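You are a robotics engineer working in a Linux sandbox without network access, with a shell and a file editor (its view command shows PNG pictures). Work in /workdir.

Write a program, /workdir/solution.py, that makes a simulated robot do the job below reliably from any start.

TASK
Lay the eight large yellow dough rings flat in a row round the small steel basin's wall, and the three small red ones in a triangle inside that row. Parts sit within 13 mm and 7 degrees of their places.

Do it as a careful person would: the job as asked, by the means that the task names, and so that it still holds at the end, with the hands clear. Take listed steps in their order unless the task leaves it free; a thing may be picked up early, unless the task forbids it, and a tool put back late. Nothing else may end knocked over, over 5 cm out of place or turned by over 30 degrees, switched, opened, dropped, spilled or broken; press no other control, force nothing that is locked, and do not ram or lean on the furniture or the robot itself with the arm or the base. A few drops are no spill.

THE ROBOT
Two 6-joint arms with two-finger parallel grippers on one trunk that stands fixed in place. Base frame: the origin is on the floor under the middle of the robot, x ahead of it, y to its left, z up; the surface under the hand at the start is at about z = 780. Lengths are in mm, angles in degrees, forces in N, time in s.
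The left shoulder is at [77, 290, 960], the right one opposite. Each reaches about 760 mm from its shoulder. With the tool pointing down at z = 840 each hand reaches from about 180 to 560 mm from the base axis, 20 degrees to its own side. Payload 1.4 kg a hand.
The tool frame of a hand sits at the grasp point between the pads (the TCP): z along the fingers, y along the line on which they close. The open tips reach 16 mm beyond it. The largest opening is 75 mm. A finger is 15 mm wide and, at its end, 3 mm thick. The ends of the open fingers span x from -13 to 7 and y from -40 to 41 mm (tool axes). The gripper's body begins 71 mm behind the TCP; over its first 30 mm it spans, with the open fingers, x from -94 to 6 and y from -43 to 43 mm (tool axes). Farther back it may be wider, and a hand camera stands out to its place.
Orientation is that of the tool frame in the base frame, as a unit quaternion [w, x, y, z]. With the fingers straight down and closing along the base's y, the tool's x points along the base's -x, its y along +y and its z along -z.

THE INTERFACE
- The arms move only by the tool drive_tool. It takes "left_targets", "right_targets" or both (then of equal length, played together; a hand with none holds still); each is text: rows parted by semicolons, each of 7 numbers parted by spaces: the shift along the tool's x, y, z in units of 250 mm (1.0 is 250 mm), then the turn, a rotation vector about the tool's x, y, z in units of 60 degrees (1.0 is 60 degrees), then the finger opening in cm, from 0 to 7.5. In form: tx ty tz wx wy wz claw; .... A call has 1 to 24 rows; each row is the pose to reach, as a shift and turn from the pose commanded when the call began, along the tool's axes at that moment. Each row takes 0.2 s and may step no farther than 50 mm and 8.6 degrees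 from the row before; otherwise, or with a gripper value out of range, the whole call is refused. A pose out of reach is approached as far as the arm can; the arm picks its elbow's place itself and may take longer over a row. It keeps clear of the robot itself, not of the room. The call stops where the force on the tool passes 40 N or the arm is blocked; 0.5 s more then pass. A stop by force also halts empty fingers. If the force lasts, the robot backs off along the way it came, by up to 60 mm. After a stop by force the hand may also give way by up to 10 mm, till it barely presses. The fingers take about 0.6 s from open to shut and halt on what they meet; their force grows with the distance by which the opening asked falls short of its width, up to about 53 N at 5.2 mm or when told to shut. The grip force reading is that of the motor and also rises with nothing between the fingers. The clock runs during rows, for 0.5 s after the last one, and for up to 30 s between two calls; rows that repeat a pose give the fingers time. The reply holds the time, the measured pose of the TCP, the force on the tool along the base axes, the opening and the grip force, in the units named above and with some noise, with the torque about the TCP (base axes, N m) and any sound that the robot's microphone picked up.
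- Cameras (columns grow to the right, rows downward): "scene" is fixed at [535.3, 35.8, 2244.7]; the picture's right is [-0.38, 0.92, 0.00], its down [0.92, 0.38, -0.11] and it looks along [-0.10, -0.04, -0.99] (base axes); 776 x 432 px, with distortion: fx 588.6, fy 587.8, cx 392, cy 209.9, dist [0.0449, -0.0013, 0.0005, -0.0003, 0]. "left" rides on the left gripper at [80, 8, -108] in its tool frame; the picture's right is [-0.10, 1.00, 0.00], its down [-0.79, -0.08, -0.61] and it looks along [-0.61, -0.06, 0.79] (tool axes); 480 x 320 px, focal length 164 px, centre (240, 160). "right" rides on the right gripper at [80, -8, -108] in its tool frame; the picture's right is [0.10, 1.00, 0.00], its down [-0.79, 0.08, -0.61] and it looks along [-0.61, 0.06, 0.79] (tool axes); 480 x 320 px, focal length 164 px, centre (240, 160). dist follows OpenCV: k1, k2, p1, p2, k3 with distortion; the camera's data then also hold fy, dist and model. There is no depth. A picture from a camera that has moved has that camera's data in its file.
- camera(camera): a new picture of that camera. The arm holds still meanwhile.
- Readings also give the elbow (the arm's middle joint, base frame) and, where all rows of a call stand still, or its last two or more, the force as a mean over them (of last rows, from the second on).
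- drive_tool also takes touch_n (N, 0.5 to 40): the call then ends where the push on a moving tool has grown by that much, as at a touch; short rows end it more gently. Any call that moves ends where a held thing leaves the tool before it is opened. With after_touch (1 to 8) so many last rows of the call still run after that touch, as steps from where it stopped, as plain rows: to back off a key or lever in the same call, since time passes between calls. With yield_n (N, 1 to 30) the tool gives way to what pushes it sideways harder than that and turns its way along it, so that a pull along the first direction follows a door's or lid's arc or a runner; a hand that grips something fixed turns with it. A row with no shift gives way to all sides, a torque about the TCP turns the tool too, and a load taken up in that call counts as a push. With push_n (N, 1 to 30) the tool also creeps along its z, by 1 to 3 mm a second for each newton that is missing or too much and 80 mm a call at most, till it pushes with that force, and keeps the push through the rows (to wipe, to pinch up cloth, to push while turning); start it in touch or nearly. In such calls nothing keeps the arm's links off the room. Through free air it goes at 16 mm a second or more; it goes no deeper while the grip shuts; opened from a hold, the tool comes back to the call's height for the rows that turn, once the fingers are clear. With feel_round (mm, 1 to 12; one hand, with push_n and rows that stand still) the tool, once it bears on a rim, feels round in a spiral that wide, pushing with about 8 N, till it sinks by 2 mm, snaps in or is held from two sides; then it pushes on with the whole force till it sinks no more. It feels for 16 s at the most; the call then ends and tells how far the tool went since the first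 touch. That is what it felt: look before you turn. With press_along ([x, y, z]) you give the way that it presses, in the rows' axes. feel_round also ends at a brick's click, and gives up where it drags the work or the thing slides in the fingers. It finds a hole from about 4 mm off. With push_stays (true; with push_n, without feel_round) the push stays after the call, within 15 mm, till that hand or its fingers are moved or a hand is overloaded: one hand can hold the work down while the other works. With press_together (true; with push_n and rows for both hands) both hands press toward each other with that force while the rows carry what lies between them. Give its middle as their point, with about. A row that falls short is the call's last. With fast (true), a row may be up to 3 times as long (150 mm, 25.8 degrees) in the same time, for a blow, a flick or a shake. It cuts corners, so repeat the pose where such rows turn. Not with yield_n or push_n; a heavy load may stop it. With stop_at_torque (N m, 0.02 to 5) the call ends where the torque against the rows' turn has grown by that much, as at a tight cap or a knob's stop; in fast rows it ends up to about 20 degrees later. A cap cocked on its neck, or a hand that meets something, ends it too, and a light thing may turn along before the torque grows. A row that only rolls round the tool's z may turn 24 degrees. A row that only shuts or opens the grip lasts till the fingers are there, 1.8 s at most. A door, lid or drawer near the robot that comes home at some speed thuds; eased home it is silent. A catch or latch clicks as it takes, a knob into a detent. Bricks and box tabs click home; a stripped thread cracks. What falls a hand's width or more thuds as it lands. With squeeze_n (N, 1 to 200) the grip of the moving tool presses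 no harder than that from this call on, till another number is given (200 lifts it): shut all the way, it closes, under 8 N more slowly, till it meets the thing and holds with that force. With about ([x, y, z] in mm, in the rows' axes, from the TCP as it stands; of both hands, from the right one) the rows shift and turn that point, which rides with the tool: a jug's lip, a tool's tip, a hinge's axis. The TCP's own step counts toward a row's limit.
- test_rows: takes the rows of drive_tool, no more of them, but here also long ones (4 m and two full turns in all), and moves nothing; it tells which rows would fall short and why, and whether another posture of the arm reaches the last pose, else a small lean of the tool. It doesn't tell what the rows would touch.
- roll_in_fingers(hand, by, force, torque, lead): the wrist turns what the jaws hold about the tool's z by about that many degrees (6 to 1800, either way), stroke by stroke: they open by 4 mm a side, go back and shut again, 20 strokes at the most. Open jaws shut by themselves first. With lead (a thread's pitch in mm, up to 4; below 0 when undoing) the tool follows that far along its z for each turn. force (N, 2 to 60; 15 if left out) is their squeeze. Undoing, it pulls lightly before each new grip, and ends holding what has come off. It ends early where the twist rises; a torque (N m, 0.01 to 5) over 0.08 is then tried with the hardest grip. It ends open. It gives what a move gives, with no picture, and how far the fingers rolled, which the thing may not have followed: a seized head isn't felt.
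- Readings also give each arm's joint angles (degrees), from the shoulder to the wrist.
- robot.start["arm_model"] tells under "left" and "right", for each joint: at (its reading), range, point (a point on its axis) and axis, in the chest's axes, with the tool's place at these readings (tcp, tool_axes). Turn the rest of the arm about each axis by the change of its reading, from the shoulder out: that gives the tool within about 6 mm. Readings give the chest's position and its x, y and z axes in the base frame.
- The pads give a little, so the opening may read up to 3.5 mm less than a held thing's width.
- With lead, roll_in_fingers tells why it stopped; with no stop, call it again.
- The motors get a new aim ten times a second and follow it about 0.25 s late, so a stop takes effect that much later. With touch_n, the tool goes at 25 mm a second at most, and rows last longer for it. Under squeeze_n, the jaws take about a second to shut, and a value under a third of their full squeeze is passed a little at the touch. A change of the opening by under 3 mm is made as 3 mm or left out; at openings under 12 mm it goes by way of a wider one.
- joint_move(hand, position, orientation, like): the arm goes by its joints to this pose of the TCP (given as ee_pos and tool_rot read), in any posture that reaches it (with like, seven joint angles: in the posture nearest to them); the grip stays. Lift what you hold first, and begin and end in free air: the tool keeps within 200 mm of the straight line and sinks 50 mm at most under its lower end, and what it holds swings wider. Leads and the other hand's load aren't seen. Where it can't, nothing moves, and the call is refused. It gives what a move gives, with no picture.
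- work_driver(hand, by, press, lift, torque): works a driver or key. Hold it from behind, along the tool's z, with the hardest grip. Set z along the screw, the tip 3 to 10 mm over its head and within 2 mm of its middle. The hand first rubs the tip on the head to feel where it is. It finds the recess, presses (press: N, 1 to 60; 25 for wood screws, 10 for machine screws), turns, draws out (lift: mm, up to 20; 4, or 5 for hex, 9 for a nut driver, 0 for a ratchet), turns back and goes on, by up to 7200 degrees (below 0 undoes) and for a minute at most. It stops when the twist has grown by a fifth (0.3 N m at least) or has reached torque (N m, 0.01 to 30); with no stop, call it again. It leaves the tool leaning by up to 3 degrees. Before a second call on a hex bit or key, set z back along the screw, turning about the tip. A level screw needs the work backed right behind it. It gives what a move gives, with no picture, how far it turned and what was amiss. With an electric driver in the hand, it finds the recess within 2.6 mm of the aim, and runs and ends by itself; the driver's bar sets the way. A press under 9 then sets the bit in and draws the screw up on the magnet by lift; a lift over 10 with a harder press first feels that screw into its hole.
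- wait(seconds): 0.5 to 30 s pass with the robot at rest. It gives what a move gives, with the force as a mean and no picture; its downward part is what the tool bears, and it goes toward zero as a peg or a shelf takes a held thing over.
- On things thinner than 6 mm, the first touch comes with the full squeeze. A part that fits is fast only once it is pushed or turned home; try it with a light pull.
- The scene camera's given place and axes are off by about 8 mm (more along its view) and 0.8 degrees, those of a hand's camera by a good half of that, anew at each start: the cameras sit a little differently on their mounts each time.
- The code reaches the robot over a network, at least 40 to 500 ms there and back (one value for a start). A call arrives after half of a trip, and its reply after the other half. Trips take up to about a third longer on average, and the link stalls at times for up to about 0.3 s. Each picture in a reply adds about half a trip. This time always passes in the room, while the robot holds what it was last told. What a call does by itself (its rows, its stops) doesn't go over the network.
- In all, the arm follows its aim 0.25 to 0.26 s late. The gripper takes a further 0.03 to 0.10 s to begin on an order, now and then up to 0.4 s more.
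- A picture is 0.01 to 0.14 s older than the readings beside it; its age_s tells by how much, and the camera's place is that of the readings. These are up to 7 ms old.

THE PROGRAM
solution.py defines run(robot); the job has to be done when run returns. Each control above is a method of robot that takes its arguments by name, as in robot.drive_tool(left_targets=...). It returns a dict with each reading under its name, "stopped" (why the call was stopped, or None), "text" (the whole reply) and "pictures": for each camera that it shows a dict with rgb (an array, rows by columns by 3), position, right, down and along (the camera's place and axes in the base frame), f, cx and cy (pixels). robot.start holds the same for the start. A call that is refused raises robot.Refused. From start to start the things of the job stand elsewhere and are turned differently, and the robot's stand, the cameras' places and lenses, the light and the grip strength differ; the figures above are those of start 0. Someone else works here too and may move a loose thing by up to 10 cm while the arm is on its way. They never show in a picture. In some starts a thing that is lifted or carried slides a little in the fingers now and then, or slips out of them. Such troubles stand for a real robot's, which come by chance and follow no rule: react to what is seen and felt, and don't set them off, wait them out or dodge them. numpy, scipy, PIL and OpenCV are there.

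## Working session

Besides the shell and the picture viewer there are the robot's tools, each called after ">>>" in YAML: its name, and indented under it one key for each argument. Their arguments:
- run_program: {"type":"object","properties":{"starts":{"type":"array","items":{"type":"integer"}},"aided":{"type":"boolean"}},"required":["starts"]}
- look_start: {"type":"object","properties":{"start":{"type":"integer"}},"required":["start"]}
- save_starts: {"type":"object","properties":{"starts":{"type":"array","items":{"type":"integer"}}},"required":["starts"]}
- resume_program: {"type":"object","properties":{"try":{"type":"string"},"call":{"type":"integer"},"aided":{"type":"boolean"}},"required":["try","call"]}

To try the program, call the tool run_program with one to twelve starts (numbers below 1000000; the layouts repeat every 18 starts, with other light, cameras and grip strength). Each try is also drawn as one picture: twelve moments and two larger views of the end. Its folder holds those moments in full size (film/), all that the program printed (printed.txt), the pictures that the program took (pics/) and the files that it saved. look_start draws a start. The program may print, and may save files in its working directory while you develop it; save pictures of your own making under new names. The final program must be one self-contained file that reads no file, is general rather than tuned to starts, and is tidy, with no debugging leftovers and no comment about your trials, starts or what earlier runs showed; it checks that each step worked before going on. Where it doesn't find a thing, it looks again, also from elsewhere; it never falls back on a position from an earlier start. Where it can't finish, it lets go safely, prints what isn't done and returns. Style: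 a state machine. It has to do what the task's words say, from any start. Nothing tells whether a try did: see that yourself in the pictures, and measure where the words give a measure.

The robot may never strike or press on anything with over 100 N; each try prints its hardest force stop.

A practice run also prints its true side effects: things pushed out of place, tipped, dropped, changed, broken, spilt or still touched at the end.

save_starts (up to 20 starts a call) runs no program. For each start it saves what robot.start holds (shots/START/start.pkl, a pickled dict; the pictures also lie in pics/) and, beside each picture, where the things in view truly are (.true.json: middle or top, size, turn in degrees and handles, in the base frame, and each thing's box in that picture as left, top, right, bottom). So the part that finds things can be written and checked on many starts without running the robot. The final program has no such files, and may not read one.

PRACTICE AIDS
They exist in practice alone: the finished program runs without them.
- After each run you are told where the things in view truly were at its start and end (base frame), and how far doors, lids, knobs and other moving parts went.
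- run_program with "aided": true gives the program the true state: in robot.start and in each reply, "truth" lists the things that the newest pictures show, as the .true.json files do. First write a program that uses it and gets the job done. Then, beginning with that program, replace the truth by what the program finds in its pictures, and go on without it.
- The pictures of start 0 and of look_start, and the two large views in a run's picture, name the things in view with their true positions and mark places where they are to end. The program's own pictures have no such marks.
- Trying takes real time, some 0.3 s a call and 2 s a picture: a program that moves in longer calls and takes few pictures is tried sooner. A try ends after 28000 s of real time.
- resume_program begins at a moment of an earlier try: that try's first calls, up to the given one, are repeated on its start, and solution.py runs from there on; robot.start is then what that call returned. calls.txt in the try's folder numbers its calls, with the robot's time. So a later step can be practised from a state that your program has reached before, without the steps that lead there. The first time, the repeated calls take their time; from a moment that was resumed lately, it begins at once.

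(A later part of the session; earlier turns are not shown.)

```bash
cd /workdir/dev; cat p1_vision.py
```

```text
# ---------------------------------------------------------------------------- pictures

class View:
    """A picture with its camera's pose and the colour maps that the fits work on."""

    def __init__(self, picture):
        self.position = np.array(picture["position"], float)
        axes = np.array([picture["right"], picture["down"], picture["along"]], float).T
        self.axes = Rotation.from_matrix(axes).as_matrix()
        self.focal = np.array([picture["f"], picture.get("fy", picture["f"])])
        self.middle = np.array([picture["cx"], picture["cy"]]) - 0.5
        self.lens = np.array(picture.get("dist", np.zeros(5)), float)
        self.rgb = cv2.GaussianBlur(picture["rgb"].astype(np.float32), (0, 0), 0.7)
        r, g, b = self.rgb.transpose(2, 0, 1)
        self.yellowness = (g - b) / (g + 25)
        self.redness = (r - g) / (r + g + 25)
        cloth = (self.yellowness > 0.27) & (abs(self.redness) < 0.09) & (g > 60)
        self.cloth = float(np.median(self.yellowness[cloth])) if cloth.sum() > 2000 else 0.41
        not_red = np.clip((0.26 - self.redness) / 0.08, 0, 1)
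        self.maps = {                         # each runs from 0 off the thing to 1 on it
            "yellow": np.clip((self.yellowness - self.cloth - 0.03) / 0.16, 0, 1) * not_red,
            "red": np.clip((self.redness - 0.26) / 0.2, 0, 1),
            "steel": np.clip((self.cloth - 0.06 - self.yellowness) / (self.cloth - 0.12), 0, 1),
        }

    def project(self, points):
        local = (points - self.position) @ self.axes
        u = local[..., :2] / np.maximum(local[..., 2:], 1.0)
        if self.lens.any():
            k1, k2, p1, p2, k3 = self.lens
            x, y = u[..., 0], u[..., 1]
            r2 = x * x + y * y
            k = 1 + r2 * (k1 + r2 * (k2 + r2 * k3))
            u = np.stack([x * k + 2 * p1 * x * y + p2 * (r2 + 2 * x * x),
                          y * k + 2 * p2 * x * y + p1 * (r2 + 2 * y * y)], -1)
        return u * self.focal + self.middle

    def pixels_per_mm(self, point):
        return self.focal[0] / max((point - self.position) @ self.axes[:, 2], 20.0)

    def sample(self, image, pixels):
        """Values of an image at pixels; NaN outside the picture and where it is hidden."""
        return ndimage.map_coordinates(image, [pixels[..., 1], pixels[..., 0]], order=1, cval=np.nan)

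    def hide(self, points, margin=2):
        """Leave the convex hull of these points out of all fits."""
        mask = np.zeros(self.rgb.shape[:2], np.uint8)
        pixels = np.clip(self.project(points), -5000, 5000)
        cv2.fillConvexPoly(mask, cv2.convexHull(np.int32(np.round(pixels))), 1)
        mask = cv2.dilate(mask, np.ones((2 * margin + 1,) * 2, np.uint8)) > 0
        for image in self.maps.values():
            image[mask] = np.nan


class Grid:
    """A level grid of cells on which pictures are seen from straight above."""
    CELL = 2.0

    def __init__(self, low, high):
        self.low = np.array(low[:2], float)
        x, y = (np.arange(a, b, self.CELL) for a, b in zip(low[:2], high[:2]))
        self.xy = np.stack(np.meshgrid(x, y, indexing="ij"), -1)

    def resample(self, view, image, z):
        points = np.dstack([self.xy, np.full(self.xy.shape[:2], z)])
        return view.sample(image, view.project(points))

    def band_mean(self, values, inner, outer):
        """Round each cell: the mean of the seen values in an annulus, and the share seen."""
        n = int(outer / self.CELL) + 1
        r = self.CELL * np.hypot(*np.mgrid[-n:n + 1, -n:n + 1])
        kernel = ((r >= inner) & (r <= outer)).astype(np.float32)
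        total, seen = (cv2.filter2D(a.astype(np.float32), -1, kernel / kernel.sum(),
                                    borderType=cv2.BORDER_CONSTANT)
                       for a in (np.nan_to_num(values), np.isfinite(values)))
        return total / np.maximum(seen, 0.05), seen

    def peaks(self, score, least, spacing):
        """The places of the local maxima, best first."""
        size = 2 * int(spacing / self.CELL) + 1
        top = (score >= ndimage.maximum_filter(score, size)) & (score > least)
        return self.xy[top][np.argsort(-score[top])]

    def look_up(self, values, points):
        cell = np.round((points[..., :2] - self.low) / self.CELL).astype(int)
        cell = np.clip(cell, 0, np.array(values.shape) - 1)
        return values[cell[..., 0], cell[..., 1]]


WORKSPACE = ((140.0, -740.0), (860.0, 760.0))


def outline(eye, centre, normal, radius, tube, count):
    """Points on a torus's outer, then inner outline, with their outward and lengthwise directions."""
    out = spokes(normal, count)
    strand, along = centre + radius * out, np.cross(normal, out)
    side = unit(np.cross(strand - eye, along)) * np.sign((eye - centre) @ normal)
    return (np.vstack([strand + tube * side, strand - tube * side]),
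            np.vstack([side, -side]), np.vstack([along, along]), strand)


def trace_edges(view, kind, centre, normal, reach):
    """Search up to reach pixels across a modelled outline for the edge in the picture.

    Returns the outline's points, the edge's offsets from them (pixels, outward), how a
    shift of each point changes its offset, which edges were found and which were in view.
    """
    shape = (RIM_RADIUS, RIM_TUBE, 120) if kind == "steel" else (RADIUS[kind], TUBE, 40)
    points, outward, along, strand = outline(view.position, centre, normal, *shape)
    rays = unit(points - view.position)
    if kind == "steel":
        visible = np.arange(len(points)) < len(strand)
    else:
        visible = norm(np.cross(rays[:, None], strand - view.position)).min(1) > TUBE - 0.4
    visible &= (points - view.position) @ view.axes[:, 2] > 25
    pixels = view.project(points)
    slopes = np.stack([(view.project(points + 0.1 * e) - pixels) / 0.1 for e in np.eye(3)], -1)
    tangent = unit(np.einsum("nij,nj->ni", slopes, along))
    across = np.column_stack([tangent[:, 1], -tangent[:, 0]])
    across *= np.sign(np.einsum("ni,nij,nj->n", across, slopes, outward))[:, None]

    steps = np.arange(-reach - 1.5, reach + 1.6, 0.5)
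    profile = view.sample(view.maps[kind], pixels[:, None] + steps[:, None] * across[:, None])
    visible &= np.isfinite(profile[:, abs(steps) < 1.6]).all(1)
    fall = np.nan_to_num(profile[:, :-4] - profile[:, 4:])
    steps = steps[2:-2]
    best = np.argmax((fall * (1 - 0.3 * (steps / reach) ** 2))[:, 1:-1], 1) + 1
    a, b, c = (fall[np.arange(len(fall)), best + i] for i in (-1, 0, 1))
    found = visible & (b > 0.25)
    offsets = steps[best] + np.clip(0.25 * (a - c) / np.minimum(a - 2 * b + c, -1e-3), -0.75, 0.75)
    return points, offsets, np.einsum("ni,nij->nj", across, slopes), found, visible


def fit_outline(kind, sightings, normal, spread, tilt_spread, capture=4.0):
    """Fit one normal, and a centre for each (view, centre) sighting, to the edges seen.

    spread (mm; along x, y, z) and tilt_spread tell how well the guess is known, capture
    how far off its outline may be.  Returns the centres, the normal, and for each
    sighting the share of the visible outline that fits and the share that is visible.
    """
    views = [view for view, _ in sightings]
    guess = np.array([centre for _, centre in sightings], float)
    centres, first_normal, count = guess.copy(), normal, len(views)
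    swell = np.zeros(count)                   # blur makes an outline seem wider, in pixels
    stiffness = np.r_[np.tile(np.r_[1 / np.asarray(spread, float), 2.0], count),
                      np.full(3, 1 / np.radians(tilt_spread))] ** 2
    for part in (1.0, 0.8, 0.6, 0.4, 0.3, 0.3, 0.3):
        error = np.r_[np.column_stack([guess - centres, -swell]).ravel(), np.cross(normal, first_normal)]
        matrix, pull = np.diag(stiffness), stiffness * error
        quality, seen = [], []
        for i, view in enumerate(views):
            scale = view.pixels_per_mm(centres[i])
            reach = max(1.5, np.ceil(2 * part * capture * scale) / 2)
            points, offsets, slopes, found, visible = trace_edges(view, kind, centres[i], normal, reach)
            misfit = offsets - swell[i]
            rows = np.zeros((len(points), len(pull)))
            rows[:, 4 * i:4 * i + 3], rows[:, 4 * i + 3] = slopes, 1.0
            rows[:, -3:] = np.cross(points - centres[i], slopes)
            weights = found / (1 + (misfit / (0.35 * reach)) ** 2)
            matrix += rows.T @ (rows * weights[:, None])
            pull += rows.T @ (misfit * weights)
            fits = found * np.exp(-(misfit / (0.6 + 0.4 * scale)) ** 2)
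            quality.append(fits.sum() / max(visible.sum(), 1))
            seen.append(visible.mean() * (2 if kind == "steel" else 1))
        step = np.linalg.solve(matrix, pull)
        centres += step[:-3].reshape(count, 4)[:, :3]
        swell += step[3:-3:4]
        normal = turn(step[-3:]) @ normal
    return centres, normal, quality, seen


def leanings(normal):
    """A normal and others that lean from it by up to 45 degrees."""
    leant = [np.cos(a) * normal + np.sin(a) * spokes(normal, n)
             for a, n in ((np.radians(15), 6), (np.radians(30), 10), (np.radians(45), 14))]
    return np.vstack([normal, *leant])


def likely_poses(view, kind, centre, normal, search):
    """Coarse search round a guess: the best few (centre, normal) with unlike normals."""
    steps = np.linspace(-search, search, 2 * int(search / 2.5) + 1)
    axes = spokes(normal, 4)[:2]
    shifts = np.stack(np.meshgrid(steps, steps), -1).reshape(-1, 2) @ axes
    moved = (view.project(centre + shifts) - view.project(centre))[:, None]
    poses = []
    for leant in leanings(normal):
        flanks, _, _, strand = outline(view.position, centre, leant, RADIUS[kind], TUBE + 4, 20)
        values = view.sample(view.maps[kind], view.project(np.vstack([strand, flanks])) + moved)
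        on, outside, inside = np.split(values, 3, axis=1)
        contrast = on - 0.4 * outside - 0.6 * inside
        score = np.nansum(contrast, 1) / np.maximum(np.isfinite(contrast).sum(1), 11)
        poses.append((score.max(), centre + shifts[np.argmax(score)], leant))
    poses.sort(key=lambda pose: -pose[0])
    chosen = []
    for score, place, leant in poses:
        if score > max(0.2, 0.7 * poses[0][0]) and all(angle_between(leant, n) > 25 for _, n in chosen):
            chosen.append((place, leant))
    return chosen[:3]


def locate_ring(view, guess, search, spread, tilt_spread=40.0):
    """The ring near a guess, fitted to this view and to the guess's earlier sightings, or None."""
    best, best_score = None, 0.0
    for centre, normal in likely_poses(view, guess.kind, guess.centre, guess.normal, search):
        sightings = [(view, centre)] + guess.sightings
        centres, normal, quality, seen = fit_outline(guess.kind, sightings, normal, spread, tilt_spread)
        score = np.mean(quality) - 0.002 * angle_between(normal, guess.normal)
        if quality[0] > 0.5 and seen[0] > 0.35 and score > best_score:
            fitted = [(v, c) for (v, _), c in zip(sightings, centres)]
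            best, best_score = Ring(guess.kind, centres[0], normal, quality[0], fitted), score
    return best


def find_rings(view, grid, resting, spread, tilt_spread):
    """All rings on a part of the table, the surest first; resting(kind, point) tells how one would lie."""
    rings = []
    for kind, radius in RADIUS.items():
        values = grid.resample(view, view.maps[kind], TABLE_Z + 12)
        on, seen = grid.band_mean(values, radius - 4, radius + 4)
        hole, _ = grid.band_mean(values, 0, radius - 8)
        labels, count = ndimage.label(values > 0.5)
        blobs = [grid.xy[labels == label] for label in range(1, count + 1)]
        blobs = [cells for cells in blobs if 0.3 < len(cells) * grid.CELL ** 2 / (4 * np.pi * radius * TUBE) < 1.8]
        found = []
        for seed in [*grid.peaks((on - hole) * (seen > 0.4), 0.25, 12), *(cells.mean(0) for cells in blobs)]:
            guess = resting(kind, seed)
            if all(apart(guess.centre, ring.centre) > 10 for ring in found):
                found += filter(None, [locate_ring(view, guess, 7.5, spread, tilt_spread)])
        for cells in blobs:                   # from afar, a leaning ring may show no hole
            guess = resting(kind, cells.mean(0))
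            if (view.pixels_per_mm(guess.centre) * (radius - TUBE) < 5
                    and abs(norm(cells - cells.mean(0)).max() - radius - TUBE) < 5):
                found.append(guess)
        for ring in sorted(found, key=lambda ring: -ring.quality):
            if all(other.kind != kind or apart(ring.centre, other.centre) > 10 for other in rings):
                rings.append(ring)
    return rings


def locate_basin(view, guess, capture, spread):
    """The middle of the basin's rim near a guess, or None."""
    centres, _, quality, seen = fit_outline("steel", [(view, guess)], UP, spread, 0.7, capture)
    return centres[0] if quality[0] > 0.45 and quality[0] * seen[0] > 0.1 else None


def find_basin(view, grid, spread):
    values = grid.resample(view, view.maps["steel"], RIM_Z)
    edge = RIM_RADIUS + RIM_TUBE
    wall, seen = grid.band_mean(values, edge - 9, edge - 2)
    around, _ = grid.band_mean(values, edge + 2, edge + 9)
    for seed in grid.peaks((wall - around) * (seen > 0.4), 0.35, 40)[:3]:
        centre = locate_basin(view, at_height(seed, RIM_Z), 8.0, spread)
        if centre is not None:
            return centre
    return None


def find_fingertip(view, bare, point):
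    """The direction to the fingertip near a point, or None; bare shows what is behind it."""
    left, top = np.round(view.project(point)).astype(int) - (20, 16)
    window = np.s_[top:top + 38, left:left + 41]
    front, back = (v.rgb[window][..., :2].mean(-1) for v in (view, bare))
    contrast = back - np.percentile(front[-8:], 15)
    cover = np.clip(((back - front) / np.maximum(contrast, 10) - 0.15) / 0.7, 0, 1)
    labels, _ = ndimage.label(cover > 0.5)
    if not labels[-1].any():
        return None
    cover *= ndimage.binary_dilation(labels == np.bincount(labels[-1])[1:].argmax() + 1, iterations=3)
    width = cover.sum(1)
    row = int(np.argmax(width >= 1.8))        # half the width of the blunt end, whatever the blur
    if not 3 <= row < 30:
        return None
    column = np.average(np.arange(41), weights=cover[row - 1:row + 2].sum(0))
    if contrast[row - 3:row + 5, max(int(column) - 4, 0):int(column) + 6].min() < 25:
        return None
    pixel = (left + column, top + row - (width[row] - 1.8) / (width[row] - width[row - 1]))
    return unit(view.axes @ np.r_[(pixel - view.middle) / view.focal, 1])
```

```bash
cd /workdir/dev; cat p2_arm.py
```

```text
# ---------------------------------------------------------------------------- the arms

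JOINTS = [0, 1, 3, 4, 5, 6]                   # of the seven readings; the third is a dummy
ELBOW, ROLL = 2, 5
TRAVEL_Z = 842.0                              # fingertips and rings pass over the basin from here up
FELT, FIRM = 0.4, 2.6                         # N: the least squeeze that tells of a ring; enough to lift it
GRIP_STIFFNESS = 10.0                         # N for each mm that the opening asked falls short


class Stopped(Exception):
    """The robot ended a move early."""


class Slipping(Stopped):
    """The robot took the held thing for lost; a light grip may set that off, too."""


def posture(azimuth, pitch, yaw, roll):
    """The tool's axes for the angles of the arm's plane and of the wrist."""
    return about(2, azimuth) @ about(1, pitch) @ about(0, yaw) @ about(2, roll) @ DOWNWARD


def wrist_angles(azimuth, rotation):
    """The inverse of posture: pitch, yaw and roll."""
    m = about(2, -azimuth) @ rotation @ DOWNWARD
    return np.degrees([np.arctan2(m[..., 0, 2], m[..., 2, 2]), -np.arcsin(np.clip(m[..., 1, 2], -1, 1)),
                       np.arctan2(m[..., 1, 0], m[..., 1, 1])])


def phasor(degrees):
    return np.exp(1j * np.radians(degrees))


class Kinematics:
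    """An arm that swings about the vertical, pitches thrice, yaws and rolls.

    Points in the arm's plane are complex numbers: height + 1j * distance from the base.
    """

    def __init__(self, start, side):
        model = start["arm_model"][side]
        chest, origin = np.array(start["chest axes"]), np.array(start["chest position"])
        points = np.array(model["point"])[JOINTS] @ chest + origin
        axes = np.array(model["axis"])[JOINTS] @ chest
        tool = Rotation.from_matrix((np.array(model["tool_axes"]) @ chest).T).as_matrix()
        wrist = points[5] + axes[5] * ((points[4] - points[5]) @ axes[5])
        outward = unit(np.cross(axes[1], UP))
        self.base = at_height(points[0], 0.0)
        self.wrist = (wrist - np.array(model["tcp"]) @ chest - origin) @ tool
        chain = (np.vstack([points[1:4], wrist]) - self.base) @ (UP + 1j * outward)
        upper, fore, link = np.diff(chain)
        pitch, yaw, roll = wrist_angles(bearing(outward), tool)
        self.shoulder, self.upper, self.fore = chain[0], abs(upper), abs(fore)
        self.link = link / phasor(pitch)
        # The angles of the plane, the links and the wrist are gearing @ joints + zero.
        self.gearing = np.diag(np.sign([axes[0] @ UP, 1, 1, 1, axes[4] @ outward, axes[5] @ UP]))
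        self.gearing[[2, 3, 3], [1, 1, 2]] = 1
        angles = np.r_[bearing(outward), np.angle([upper, fore], deg=True), pitch, yaw, roll]
        self.zero = angles - self.gearing @ np.array(model["at"])[JOINTS]
        self.limits = np.array(model["range"])[JOINTS].T
        self.limits[0, ELBOW] = self.zero[1] - self.zero[2] + 7       # just short of straight

    def forward(self, joints):
        azimuth, upper, fore, pitch, yaw, roll = (joints @ self.gearing.T + self.zero).T
        rotation = posture(azimuth, pitch, yaw, roll)
        wrist = self.shoulder + self.upper * phasor(upper) + self.fore * phasor(fore) + self.link * phasor(pitch)
        place = self.base + heading(azimuth) * wrist.imag[..., None] + UP * wrist.real[..., None]
        return place - rotation @ self.wrist, rotation

    def inverse(self, position, rotation):
        """The joints for tool poses; out of reach, the elbow comes out straight."""
        wrist = position + rotation @ self.wrist - self.base
        azimuth = bearing(wrist)
        pitch, yaw, roll = wrist_angles(azimuth, rotation)
        span = wrist[..., 2] + 1j * norm(wrist[..., :2]) - self.shoulder - self.link * phasor(pitch)
        cosine = (abs(span) ** 2 - self.upper ** 2 - self.fore ** 2) / (2 * self.upper * self.fore)
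        bend = np.degrees(np.arccos(np.clip(cosine, -1, 1)))
        upper = np.angle(span / (self.upper + self.fore * phasor(bend)), deg=True)
        return self.joints_for(np.stack([azimuth, upper, upper + bend, pitch, yaw, roll], -1))

    def joints_for(self, angles):
        return (angles - self.zero) @ np.linalg.inv(self.gearing).T

    def margins(self, joints):
        return np.minimum(joints - self.limits[0], self.limits[1] - joints)

    def between(self, first, last):
        """Joints that ease the tool from one pose to another, straight in height and radius."""
        (start, end), turns = self.forward(np.array([first, last]))
        angle = max(np.degrees(norm(turn_vector(turns[0].T @ turns[1]))), abs(last - first)[[0, ROLL]].max())
        count = int(np.ceil(max(norm(end - start) / 26, angle / 5))) + 1
        part = 0.5 - 0.5 * np.cos(np.pi * np.arange(1, count + 1) / count)
        plain = first + np.outer(part, last - first)
        ends = np.array([(bearing(p - self.base), apart(p, self.base), p[2]) for p in (start, end)])
        azimuth, radius, height = (ends[0] + np.outer(part, ends[1] - ends[0])).T
        places = self.base + heading(azimuth) * radius[:, None] + np.outer(height, UP)
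        exact = self.inverse(places, self.forward(plain)[1])
        return np.where((self.margins(exact) > 0).all(1)[:, None], exact, plain)


class Arm:
    """An arm with its hand and camera, corrected for joint friction and for crooked readings."""
    FRICTION = np.array([0.38, 1.45, 0.85, 1.1, 0.85, 0.75])  # by how much a moving motor trails its aim
    PLAY = np.array([0.2, 0.06, 0.04, 0.08, 0.1, 0.05])       # and its link trails the motor
    SPREAD = np.array([2.5, 2.5, 2.5, 2.5, 2.5, 3.0, 25.0, 25.0, 4.0])    # of offsets and shift

    def __init__(self, robot, side):
        self.robot, self.side = robot, side
        self.kinematics = Kinematics(robot.start, side)
        self.aim = self.motors(robot.start)   # the joints of the commanded pose
        self.read(robot.start)
        self.opening = self.width
        self.lag = np.outer([-1, 1], self.FRICTION + self.PLAY)   # going down, going up
        self.offsets, self.shift = np.zeros(6), np.zeros(3)       # from the readings to the table
        self.landmarks = []                   # (joints, point in the camera's frame, on the table)
        view = View(robot.start["pictures"][side])
        position, rotation = self.pose()
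        self.mount = self.given_mount = (view.position - position) @ rotation
        self.mount_axes = rotation.T @ view.axes
        self.parked = False
        self.held = None                      # the ring in the fingers, in the tool frame

    # Poses

    def motors(self, reply):
        rotation = Rotation.from_quat(np.roll(reply[self.side + "_tool_rot"], -1)).as_matrix()
        return self.kinematics.inverse(np.array(reply[self.side + "_ee_pos"]), rotation)

    def settle(self, motors):
        self.joints = motors - self.PLAY * np.clip((self.aim - motors) / 0.15, -1, 1)

    def read(self, reply):
        motors = self.motors(reply)
        self.settle(motors)
        self.width = reply[self.side + "_gripper_width"]
        self.squeeze = reply[self.side + "_gripper_force"]
        if reply["stopped"]:
            self.aim = motors
            raise (Slipping if "left the tool" in reply["stopped"] else Stopped)(reply["stopped"])

    def pose(self):
        position, rotation = self.kinematics.forward(self.joints + self.offsets)
        return position + self.shift, rotation

    def solve(self, position, rotation):
        return self.kinematics.inverse(position - self.shift, rotation) - self.offsets

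    def strain(self, position, rotation):
        """A cost for poses near the end of the arm's reach; infinite for those beyond it."""
        margins = self.kinematics.margins(self.solve(position, rotation))
        cost = excess([10, 10, 24, 10, 10, 10] - margins, np.array([5, 5, 12, 5, 5, 8])).sum(-1)
        return np.where((margins > [4, 4, 9, 3, 4, 4]).all(-1), cost, np.inf)

    def overhang(self, rotation):
        """How far the fingertips, or the ring that they hold, reach below the TCP."""
        lows = [(finger(self.opening, side)[0] @ rotation[2]).min() for side in (-1, 1)]
        if self.held:
            ring = self.held.carried(np.zeros(3), rotation)
            lows.append(ring.centre[2] - ring.radius * norm(ring.normal[:2]) - TUBE)
        return -min(lows)

    def laying(self, place, rotation):
        """Where the TCP is when the held ring is set down with its middle at a place."""
        return at_height(place - rotation @ self.held.centre, place[2] - TUBE + self.overhang(rotation))

    def tucked(self, azimuth):
        """Joints with the hand drawn in high above the table."""
        return self.kinematics.joints_for(np.array([azimuth, 8.0, 84.0, 0.0, 0.0, 0.0]))

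    def azimuth(self, joints):
        return (self.kinematics.gearing @ joints + self.kinematics.zero)[0]

    # Moves

    def drive(self, aims, openings):
        for i in range(0, len(aims), 24):
            origin, frame = self.kinematics.forward(self.aim)
            positions, rotations = self.kinematics.forward(np.array(aims[i:i + 24]))
            rows = np.column_stack([(positions - origin) @ frame / 250,
                                    np.degrees(turn_vector(frame.T @ rotations)) / 60,
                                    np.array(openings[i:i + 24]) / 10])
            text = "; ".join(" ".join(f"{value:.6f}" for value in row) for row in rows)
            reply = self.robot.drive_tool(**{self.side + "_targets": text})
            self.aim, self.opening = aims[i:i + 24][-1], openings[i:i + 24][-1]
            self.read(reply)

    def follow(self, goals, learn=False):
        """Move through the goals (joints), and go on after a slip while the fingers feel the ring."""
        for _ in range(5):
            try:
                return self.lead(goals, learn)
            except Slipping:
                if self.held and self.squeeze < FELT:
                    raise
        raise Stopped("the ring keeps slipping")

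    def lead(self, goals, learn):
        """Lead each joint along the way by as much as it trails."""
        path = [self.joints]
        for goal in goals:
            path.extend(self.kinematics.between(path[-1], goal))
        aims, reached, way = [self.aim], self.joints, np.zeros(6, int)
        for joints in path[1:]:
            moving = abs(joints - reached) > 0.08
            new_way = np.where(moving, np.sign(joints - reached), way).astype(int)
            lag = np.where(new_way > 0, self.lag[1], self.lag[0])
            if (new_way != way).any() and not way.all():      # take up the slack before setting off
                aims.append(np.where(new_way != way, reached + lag, aims[-1]))
            aims.append(np.where(moving, joints + lag, aims[-1]))
            reached, way = np.where(moving, joints, reached), new_way
        rows = []
        for first, last in zip(aims, aims[1:]):
            (start, end), turns = self.kinematics.forward(np.array([first, last]))
            angle = np.degrees(norm(turn_vector(turns[0].T @ turns[1])))
            count = int(max(norm(end - start) / 46, angle / 8)) + 1
            rows.extend(np.linspace(first, last, count + 1)[1:])
        rows += [rows[-1]] * 2
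        self.drive(rows, [self.opening] * len(rows))
        if learn:
            missed = np.clip(reached - self.joints, -0.7, 0.7)
            self.lag += 0.45 * missed * np.array([way < 0, way > 0])

    def travel(self, position, rotation):
        """Go to a pose at travelling height, from another such pose or from the parking place."""
        goal = self.solve(position, rotation)
        goals = [self.tucked(self.azimuth(goal)), goal] if self.parked else [goal]
        self.parked = False
        self.follow(np.clip(goals, *self.kinematics.limits))

    def hover(self, position, rotation):
        self.travel(at_height(position, TRAVEL_Z + self.overhang(rotation)), rotation)

    def step(self, position, rotation, touching=False):
        """Make a short move; returns what it is off by."""
        self.follow([np.clip(self.solve(position, rotation), *self.kinematics.limits)], learn=not touching)
        return self.pose()[0] - position

    def mend(self, position, rotation, tolerance):
        """Step to a pose, up to three times, while the hand is farther from it than tolerance."""
        for _ in range(3):
            if norm(self.pose()[0] - position) > tolerance:
                self.step(position, rotation)

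    def rise(self, along_tool=0.0):
        """Draw back along the fingers by so much, then go straight up to travelling height."""
        position, rotation = self.pose()
        back = position - along_tool * rotation[:, 2]
        top = at_height(back, max(back[2], TRAVEL_Z + self.overhang(rotation)))
        goals = [self.solve(p, rotation) for p in ([back, top] if along_tool else [top])]
        self.follow(np.clip(goals, *self.kinematics.limits))

    def park(self):
        """Swing out of the scene camera's view; the move by joints also sets the commanded pose anew."""
        if self.parked:
            return
        self.follow([self.tucked(self.azimuth(self.joints))])
        goal = self.tucked(75.0 * np.sign(self.kinematics.base[1]))
        position, rotation = self.kinematics.forward(goal)
        reply = self.robot.joint_move(hand=self.side, position=position.tolist(),
                                      orientation=np.roll(Rotation.from_matrix(rotation).as_quat(), 1).tolist(),
                                      like=np.insert(goal, 2, 0.0).tolist())
        self.aim = goal
        self.read(reply)
        self.parked = True

    # The fingers

    def open(self, *openings):
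        self.drive([self.aim] * len(openings), openings)

    def pinch(self, widest):
        """Close step by step till the fingers press lightly; they make small steps only from wider open."""
        openings = [widest]
        while openings[-1] > 8.5:
            with suppress(Slipping):
                self.open(*openings)
            if self.squeeze > FIRM:
                return True
            closer = min(openings[-1] - 0.2, self.width - self.squeeze / GRIP_STIFFNESS - 0.7)
            openings = [closer + 7.5, closer]
        return False

    # The camera

    def look(self):
        """A picture, posed in the table's frame, with the hand itself masked."""
        view = View(self.robot.camera(camera=self.side)["pictures"][self.side])
        rotation = view.axes @ self.mount_axes.T
        self.settle(self.kinematics.inverse(view.position - rotation @ self.given_mount, rotation))
        position, rotation = self.pose()
        view.position, view.axes = position + rotation @ self.mount, rotation @ self.mount_axes
        parts = [corners(((-30, 9), np.array([-1, 1]) * max(48, self.width / 2 + 28), (-100, -66)))]
        for side in (-1, 1):
            parts += [finger(self.width, side)[:6], finger(self.width, side)[5:]]
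        for part in parts:
            view.hide(position + part.reshape(-1, 3) @ rotation.T)
        return view

    def mount_error(self, wide, narrow):
        """From two pictures with the fingers wide and nearly shut: how far off the camera is, or None."""
        position, rotation = self.pose()
        matrix, pull = np.eye(3) / 400, np.zeros(3)
        sights = []
        for side in (-1, 1):
            tip = position + rotation @ ((FINGERTIP + (0, 37.5, 0)) * (1, side, 1))
            ray = find_fingertip(wide, narrow, tip)
            if ray is None:
                return None
            across = np.eye(3) - np.outer(ray, ray)
            matrix, pull = matrix + across, pull + across @ (tip - wide.position)
            sights.append((across, tip - wide.position))
        error = np.linalg.solve(matrix, pull)
        misfit = max(norm(across @ (error - offset)) for across, offset in sights)
        return error @ rotation if misfit < 1.0 and norm(error) < 15 else None

    def note(self, view, seen, place):
        """Remember that what the view shows at seen lies at place on the table."""
        self.landmarks.append((self.joints, (seen - view.position) @ view.axes, place.copy()))

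    def anchor(self, view, seen, place, trust):
        """Shift the arm's frame, till the next refit, so that seen comes to lie at place.

        How far off a thing is shows only in its size; of that, the part trust is believed.
        """
        ray = seen - view.position
        shift = place - seen - ray * (1 - trust) * (place - seen)[2] / ray[2]
        self.shift, view.position = self.shift + shift, view.position + shift

    def refit(self):
        """Fit the joints' offsets and the shift to all landmarks."""
        if not self.landmarks:
            return
        joints, seen, places = map(np.array, zip(*self.landmarks))
        rays, distances = unit(seen), norm(seen)[:, None]
        sideways, lengthways = 1.5 + distances / 300, 1 + distances ** 2 / 10000

        def misfits(x):
            position, rotation = self.kinematics.forward(joints + x[:6])
            in_tool = np.einsum("ni,nij->nj", places - position - x[6:], rotation)
            error = (in_tool - self.mount) @ self.mount_axes - seen
            along = np.sum(error * rays, 1)[:, None] * rays
            return np.r_[((error - along) / sideways + along / lengthways).ravel(), x / self.SPREAD]

        fit = least_squares(misfits, np.r_[self.offsets, self.shift], loss="soft_l1", x_scale=self.SPREAD)
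        self.offsets, self.shift = fit.x[:6], fit.x[6:]
```

```bash
cd /workdir/dev; cat p3_plan.py
```

```text
# ---------------------------------------------------------------------------- the table

def opened(mask, size):
    """A mask without its parts that are narrower than so many cells."""
    return ndimage.binary_opening(mask, np.ones((size, size)))


def cells_of(mask):
    return np.argwhere(mask)[:, ::-1].astype(np.int32)


class Table:
    """What a scene picture shows: the basin, the boards, the rings and any other things."""

    def __init__(self, view, basin):
        self.basin = basin                    # the middle of its rim
        self.phase = dict.fromkeys(COUNT, 0.0)            # how the row and the triangle are turned
        grid = self.grid = Grid(*WORKSPACE)
        yellowness, redness, light = (np.nan_to_num(grid.resample(view, image, BOARD_Z))
                                      for image in (view.yellowness, view.redness, view.rgb[..., 1]))
        cloth = (yellowness > view.cloth - 0.13) & (abs(redness) < 0.1)
        redness -= np.median(redness[cloth])
        cloth &= (redness > -0.03) | (light > 0.8 * np.median(light[cloth]))
        top = np.zeros(cloth.shape, np.uint8)
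        cv2.fillConvexPoly(top, cv2.convexHull(cells_of(opened(cloth, 7))), 1)
        covered = (top == 1) & ~cloth & (apart(grid.xy, basin[:2]) > RIM_RADIUS + 10) & (redness < 0.3)

        wood = opened(covered & (redness > 0.04) & (yellowness < view.cloth - 0.1), 4)
        grain = ndimage.gaussian_gradient_magnitude(light, 1) / (light + 1)
        labels, count = ndimage.label(wood)
        boards = np.zeros(wood.shape, np.uint8)
        for label in range(1, count + 1):
            part = labels == label
            box = cv2.minAreaRect(cells_of(part))
            plain = np.median(grain[part]) < 0.032
            if plain and min(box[1]) * grid.CELL > 60 and part.sum() > 0.45 * np.prod(box[1]):
                cv2.fillConvexPoly(boards, np.int32(np.round(16 * cv2.boxPoints(box))), 1, shift=4)
        outside, inside = (ndimage.distance_transform_edt(boards == value) for value in (0, 1))
        self.off_board = ndimage.gaussian_filter((outside - inside) * grid.CELL, 1.5)
        others = opened(covered & (self.off_board > 8), 15) | (light == 0)      # or what is out of sight
        self.others = ndimage.binary_dilation(others, iterations=12)

        self.rings = []
        for ring in find_rings(view, grid, self.resting, (30, 30, 1.5), 6.0):
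            if self.lacks(ring.kind):
                self.rings.append(self.resting(ring.kind, ring.centre))

    def inherit(self, earlier):
        """Take over what was known of the rings that have not moved, or that this picture misses."""
        for old in earlier.rings:
            ring = self.ring_at(old.kind, old.centre)
            if ring:
                ring.faulty, ring.tries = old.faulty, old.tries
                if old.examined:
                    ring.centre[2], ring.normal, ring.examined = old.centre[2], old.normal, True
            elif self.lacks(old.kind):
                self.rings.append(old)
        for kind, phase in earlier.phase.items():
            centres = [ring.centre for ring in self.rings if ring.kind == kind and self.holds(ring.centre)]
            self.phase[kind] = max([phase] + [bearing(centre - self.basin) for centre in centres], key=lambda turned:
                                   sum(apart(self.places(kind, turned), c).min() < TOLERANCE for c in centres))

    def take_in(self, seen):
        """Bring the rings up to date with those that a hand camera has seen."""
        for ring in seen:
            known = self.ring_at(ring.kind, ring.centre)
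            if known:
                known.centre = at_height(ring.centre, known.centre[2])
            else:
                self.rings.append(self.resting(ring.kind, ring.centre))

    def ring_at(self, kind, point):
        return next((ring for ring in self.rings if ring.kind == kind and apart(ring.centre, point) < 8), None)

    def lacks(self, kind):
        return sum(ring.kind == kind for ring in self.rings) < COUNT[kind]

    def holds(self, point):
        """Whether a point lies over the basin."""
        return apart(point, self.basin) < RIM_RADIUS

    def resting(self, kind, point):
        """A ring as it would lie at a point: flat, or leaning on a board's edge."""
        point = at_height(point, TABLE_Z + TUBE)
        beyond = self.grid.look_up(self.off_board, point)
        if self.holds(point):
            return Ring(kind, at_height(point, FLOOR_Z + TUBE))
        if beyond < 0:
            return Ring(kind, at_height(point, BOARD_Z + TUBE))
        if beyond > RADIUS[kind] + 2:
            return Ring(kind, point)
        around = spokes(UP, 12)
        away = unit(self.grid.look_up(self.off_board, point + 8 * around) @ around)
        lean = np.arctan2(BOARD_Z - TABLE_Z, RADIUS[kind] + beyond)
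        return Ring(kind, point + UP * RADIUS[kind] * np.sin(lean), UP * np.cos(lean) + away * np.sin(lean))

    def seat(self, ring, normal):
        """Set how a ring leans, and with that how high its middle lies."""
        if angle_between(normal, UP) < 10:
            ring.normal, base = UP, self.height(ring.centre + 8 * spokes(UP, 4)).max()
        else:
            ring.normal, base = normal, self.height(ring.centre + ring.radius * unit(at_height(normal, 0)))
        ring.centre = at_height(ring.centre, base + TUBE + ring.radius * norm(ring.normal[:2]))
        ring.examined = True

    def height(self, points):
        """Of the floor, board or cloth under points."""
        outside = np.where(self.grid.look_up(self.off_board, points) < 3, BOARD_Z, TABLE_Z)
        return np.where(self.holds(points), FLOOR_Z, outside)

    def wall_distance(self, points):
        """From points to the basin's wall, taken in a section through its middle."""
        foot, top = np.array([FLOOR_RADIUS + RIM_TUBE, FLOOR_Z]), np.array([RIM_RADIUS, RIM_Z])
        offset = np.stack([apart(points, self.basin), points[..., 2]], -1) - foot
        part = np.clip(offset @ (top - foot) / np.sum((top - foot) ** 2), 0, 1)
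        return norm(offset - part[..., None] * (top - foot)) - RIM_TUBE

    def places(self, kind, phase=None):
        """Where the rings of a kind belong."""
        angles = (self.phase[kind] if phase is None else phase) + 360 * np.arange(COUNT[kind]) / COUNT[kind]
        return at_height(self.basin, FLOOR_Z + TUBE) + PATTERN[kind] * heading(angles)

    def is_placed(self, ring):
        return not ring.faulty and apart(self.places(ring.kind), ring.centre).min() < TOLERANCE

    def free_places(self, kind):
        """The places that still want a ring, the farthest from the robot first."""
        placed = [ring for ring in self.rings if ring.kind == kind and self.is_placed(ring)]
        free = [place for place in self.places(kind) if all(apart(place, ring.centre) > TOLERANCE for ring in placed)]
        return sorted(free, key=lambda place: -norm(place[:2]))

    def gaps(self, kind, points, but=None):
        """For a ring at each point: its gap to the basin's wall (first) and to each other ring."""
        outer = RADIUS[kind] + TUBE
        wall = np.where(self.holds(points), FLOOR_RADIUS - outer - apart(points, self.basin), 50.0)
        return np.array([wall] + [apart(points, ring.centre) - outer - ring.radius - TUBE
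                                  for ring in self.rings if ring is not but])

    def roomiest(self, kind, place, but=None):
        """The point near a place that leaves a ring room all round, and its least gap."""
        steps = np.arange(-6, 6.1, 0.5)
        shifts = corners((steps, steps, [0]))
        shifts = shifts[norm(shifts) <= 6]
        gaps = self.gaps(kind, place + shifts, but)
        best = np.argmin(excess(1 - gaps[0], 1) + excess(3 - gaps[1:], 1).sum(0) + excess(norm(shifts), 2))
        return place + shifts[best], gaps[:, best].min()

    def spare_spots(self, kind, but=None):
        """Points on the bare boards and in the basin where a ring can be laid aside."""
        cells = self.grid.xy[::12, ::12][self.off_board[::12, ::12] < -RADIUS[kind] - 8]
        spots = [at_height(cell, BOARD_Z + TUBE) for cell in cells]
        spots += [at_height(self.basin, FLOOR_Z + TUBE) + shift
                  for shift in np.vstack([np.zeros(3), 30 * spokes(UP, 6), 60 * spokes(UP, 12)])]
        return [spot for spot in spots if self.gaps(kind, spot, but).min() > 8]


# ---------------------------------------------------------------------------- planning

APPROACH_OPENING, RELEASE_OPENING = 24.0, 17.5
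DETOUR_COST = 6.0                             # of laying a ring down on the way
WRIST_ANGLES = corners((np.arange(-42, 19, 6), np.arange(-30, 31, 10), np.arange(-110, 111, 10)))
SIDES = np.repeat([-1, 1], len(WRIST_ANGLES))
POSTURES = np.tile(posture(0.0, *WRIST_ANGLES.T), (2, 1, 1))


@dataclass
class Grips:
    """Ways for a hand to pinch a ring's wall; each field has one entry for each way."""
    rotation: np.ndarray
    position: np.ndarray
    side: np.ndarray                          # -1 or 1: the finger that is outside the ring
    normal: np.ndarray                        # the ring's normal in the tool frame
    cost: np.ndarray

    def __getitem__(self, index):
        return Grips(*(values[index] for values in vars(self).values()))

    def best(self, count):
        order = np.argsort(self.cost)[:count]
        return self[order[np.isfinite(self.cost[order])]]


def find_grips(arm, table, ring, picking, but):
    """The ways to take a ring where it lies, or to lay one there; but is the ring that moves."""
    rotation = about(2, bearing(ring.centre - arm.kinematics.base)) @ POSTURES
    closing, normal = rotation[:, :, 1], ring.normal @ rotation
    outward = SIDES[:, None] * unit(closing - np.outer(normal[:, 1], ring.normal))
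    pinch = ring.centre + ring.radius * outward

    # The fingers go as far past the middle of the strand as the surface under it lets them.
    opening = APPROACH_OPENING if picking else RELEASE_OPENING
    ends = np.vstack([finger(opening, side)[0] for side in (-1, 1)]) - (PINCH_X, 0, FINGER[0, 0])
    ends = ends @ rotation.swapaxes(1, 2)
    surface = np.maximum(*(table.height(pinch[:, None] + spread * ends) for spread in (0.7, 1.2)))
    if ring.tilt < 10:
        surface = np.maximum(surface - 12 * (ring.centre[2] > BOARD_Z), ring.centre[2] - TUBE)
    room = ((pinch[:, None] + ends)[..., 2] - surface).min(1) / -rotation[:, 2, 2]
    depth = np.minimum(room, 5.0)
    position = pinch - np.einsum("nij,nj->ni", rotation, np.outer(FINGER[0, 0] - depth, UP) + (PINCH_X, 0, 0))

    slant = abs(np.degrees(np.arcsin(np.clip(normal[:, :2], -1, 1))))
    cost = excess(angle_between(-rotation[:, :, 2], UP), 30)
    if picking:
        to_camera = unit(arm.mount - FINGERTIP)
        cost += excess(slant[:, 0], 30) + excess(slant[:, 1], 20) + excess(4 - depth, 1.5)
        cost += excess(angle_between(normal, to_camera) - 45, 12)
        cost[(depth < 1.8) | (slant.max(1) > 36)] = np.inf
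    else:
        cost += excess(-depth, 3)
    above = position + (TRAVEL_Z + 5 - pinch[:, 2:]) * UP
    cost += np.maximum(arm.strain(position, rotation), arm.strain(above, rotation))
    grips = Grips(rotation, position, SIDES, normal, cost).best(1600)

    hand = np.vstack([np.stack([finger(opening, -1), finger(opening, 1)], 1).reshape(-1, 3),
                      corners(BODY), corners(CAMERA), corners(WRIST)])
    points = grips.position[:, None] + hand @ grips.rotation.swapaxes(1, 2)
    tips, upper = points[:, hand[:, 2] > -12], points[:, hand[:, 2] < -12]
    clear = (upper[..., 2] - table.height(upper)).min(1) - 10
    if apart(ring.centre, table.basin) < RIM_RADIUS + 150:
        clear = np.minimum(clear, table.wall_distance(points).min(1))
    for other in table.rings:
        if other is not but and apart(other.centre, ring.centre) < 90:
            clear = np.minimum(clear, other.distance(tips).min(1))
    over_others = table.grid.look_up(table.others, points).sum(1)
    grips.cost += np.where(clear > 0.5, excess(8 - clear, 3), np.inf) + np.sqrt(4 * over_others)
    return grips.best(400)


def pair_up(picks, drops):
    """The cheapest pick for any of the drops, and that cost; a ring keeps its slant in the fingers."""
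    if not len(picks.cost) or not len(drops.cost):
        return None, np.inf
    slant = np.degrees(np.arccos(np.clip(picks.normal @ drops.normal.T, -1, 1)))
    cost = picks.cost[:, None] + drops.cost + excess(slant, 10)
    cost[(picks.side[:, None] != drops.side) | (slant > 40)] = np.inf
    best = np.argmin(cost.min(1))
    return picks[best], cost[best].min()


@dataclass
class Transfer:
    """A ring's way to a place."""
    arm: Arm
    ring: Ring
    place: np.ndarray
    grip: Grips
    cost: float


def cheapest(transfers):
    best = min(transfers, key=lambda transfer: transfer.cost, default=None)
    return best if best and np.isfinite(best.cost) else None


def plan_transfer(arms, table, rings, place):
    """The best transfer of one of these rings to a place, or to a spot on the way there; or None.

    With place None, the ring is only to be laid aside.
    """
    kind, moved = rings[0].kind, rings[0] if len(rings) == 1 else None
    picks = {(arm, ring): find_grips(arm, table, ring, True, ring) for arm in arms for ring in rings}

    def grips_at(point, picking):
        return {arm: find_grips(arm, table, Ring(kind, point), picking, moved) for arm in arms}

    def transfers_to(point, drops, extra):
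        for (arm, ring), ways in picks.items():
            grip, cost = pair_up(ways, drops[arm])
            yield Transfer(arm, ring, point, grip, cost + extra + 2 * ring.tries * (moved is None))

    options = []
    if place is not None:
        drops = grips_at(place, False)
        options = list(transfers_to(place, drops, 0.0))
        if cheapest(options) and cheapest(options).cost < DETOUR_COST + 1:
            return cheapest(options)
    spots = [spot for spot in table.spare_spots(kind, moved) if all(apart(spot, r.centre) > 20 for r in rings)]
    spots = [spot for spot in spots if place is not None or not table.holds(spot)]
    shared = sorted(spots, key=lambda spot: max(apart(spot, arm.kinematics.base) for arm in arms))[:6]
    for spot in shared + sorted(spots, key=lambda spot: apart(spot, rings[0].centre))[:3]:
        onward = 0.0
        if place is not None:
            onward = min(pair_up(ways, drops[arm])[1] for arm, ways in grips_at(spot, True).items())
        options += transfers_to(spot, grips_at(spot, False), onward + DETOUR_COST)
    return cheapest(options)


def plan_drop(arm, table, side, place):
    """The tool's axes for laying the held ring flat at a place, or None."""
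    drops = find_grips(arm, table, Ring(arm.held.kind, place), False, None)
    slant = angle_between(drops.normal, arm.held.normal)
    drops.cost += np.where((drops.side == side) & (slant < 45), excess(slant, 10), np.inf)
    return next(iter(drops.best(1).rotation), None)


def viewpoint(arm, table, point, roll):
    """A pose from which the hand camera sees a point just beyond the fingers, or None."""
    pitch, yaw, turned = corners((np.arange(-40, 11, 5), [-15, 0, 15], roll + np.arange(-60, 61, 20))).T
    rotation = posture(bearing(point - arm.kinematics.base), pitch, yaw, turned)
    sight = arm.mount + 270 * arm.mount_axes @ unit(np.array([0, -0.27, 1]))
    position = point - rotation @ sight
    slant = angle_between(rotation @ (arm.mount - sight), UP)
    cost = arm.strain(position, rotation) + excess(slant, 25) + excess(abs(turned - roll), 25) + excess(abs(yaw), 15)
    cost[(position[:, 2] < TRAVEL_Z + 25) | (apart(position, arm.kinematics.base) < 200)] = np.inf
    if table:
        hand = position[:, None] + np.vstack([corners(BODY), corners(CAMERA)]) @ rotation.swapaxes(1, 2)
        cost += table.grid.look_up(table.others, hand).sum(1)
    best = np.argmin(cost)
    return (position[best], rotation[best]) if np.isfinite(cost[best]) else None
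```

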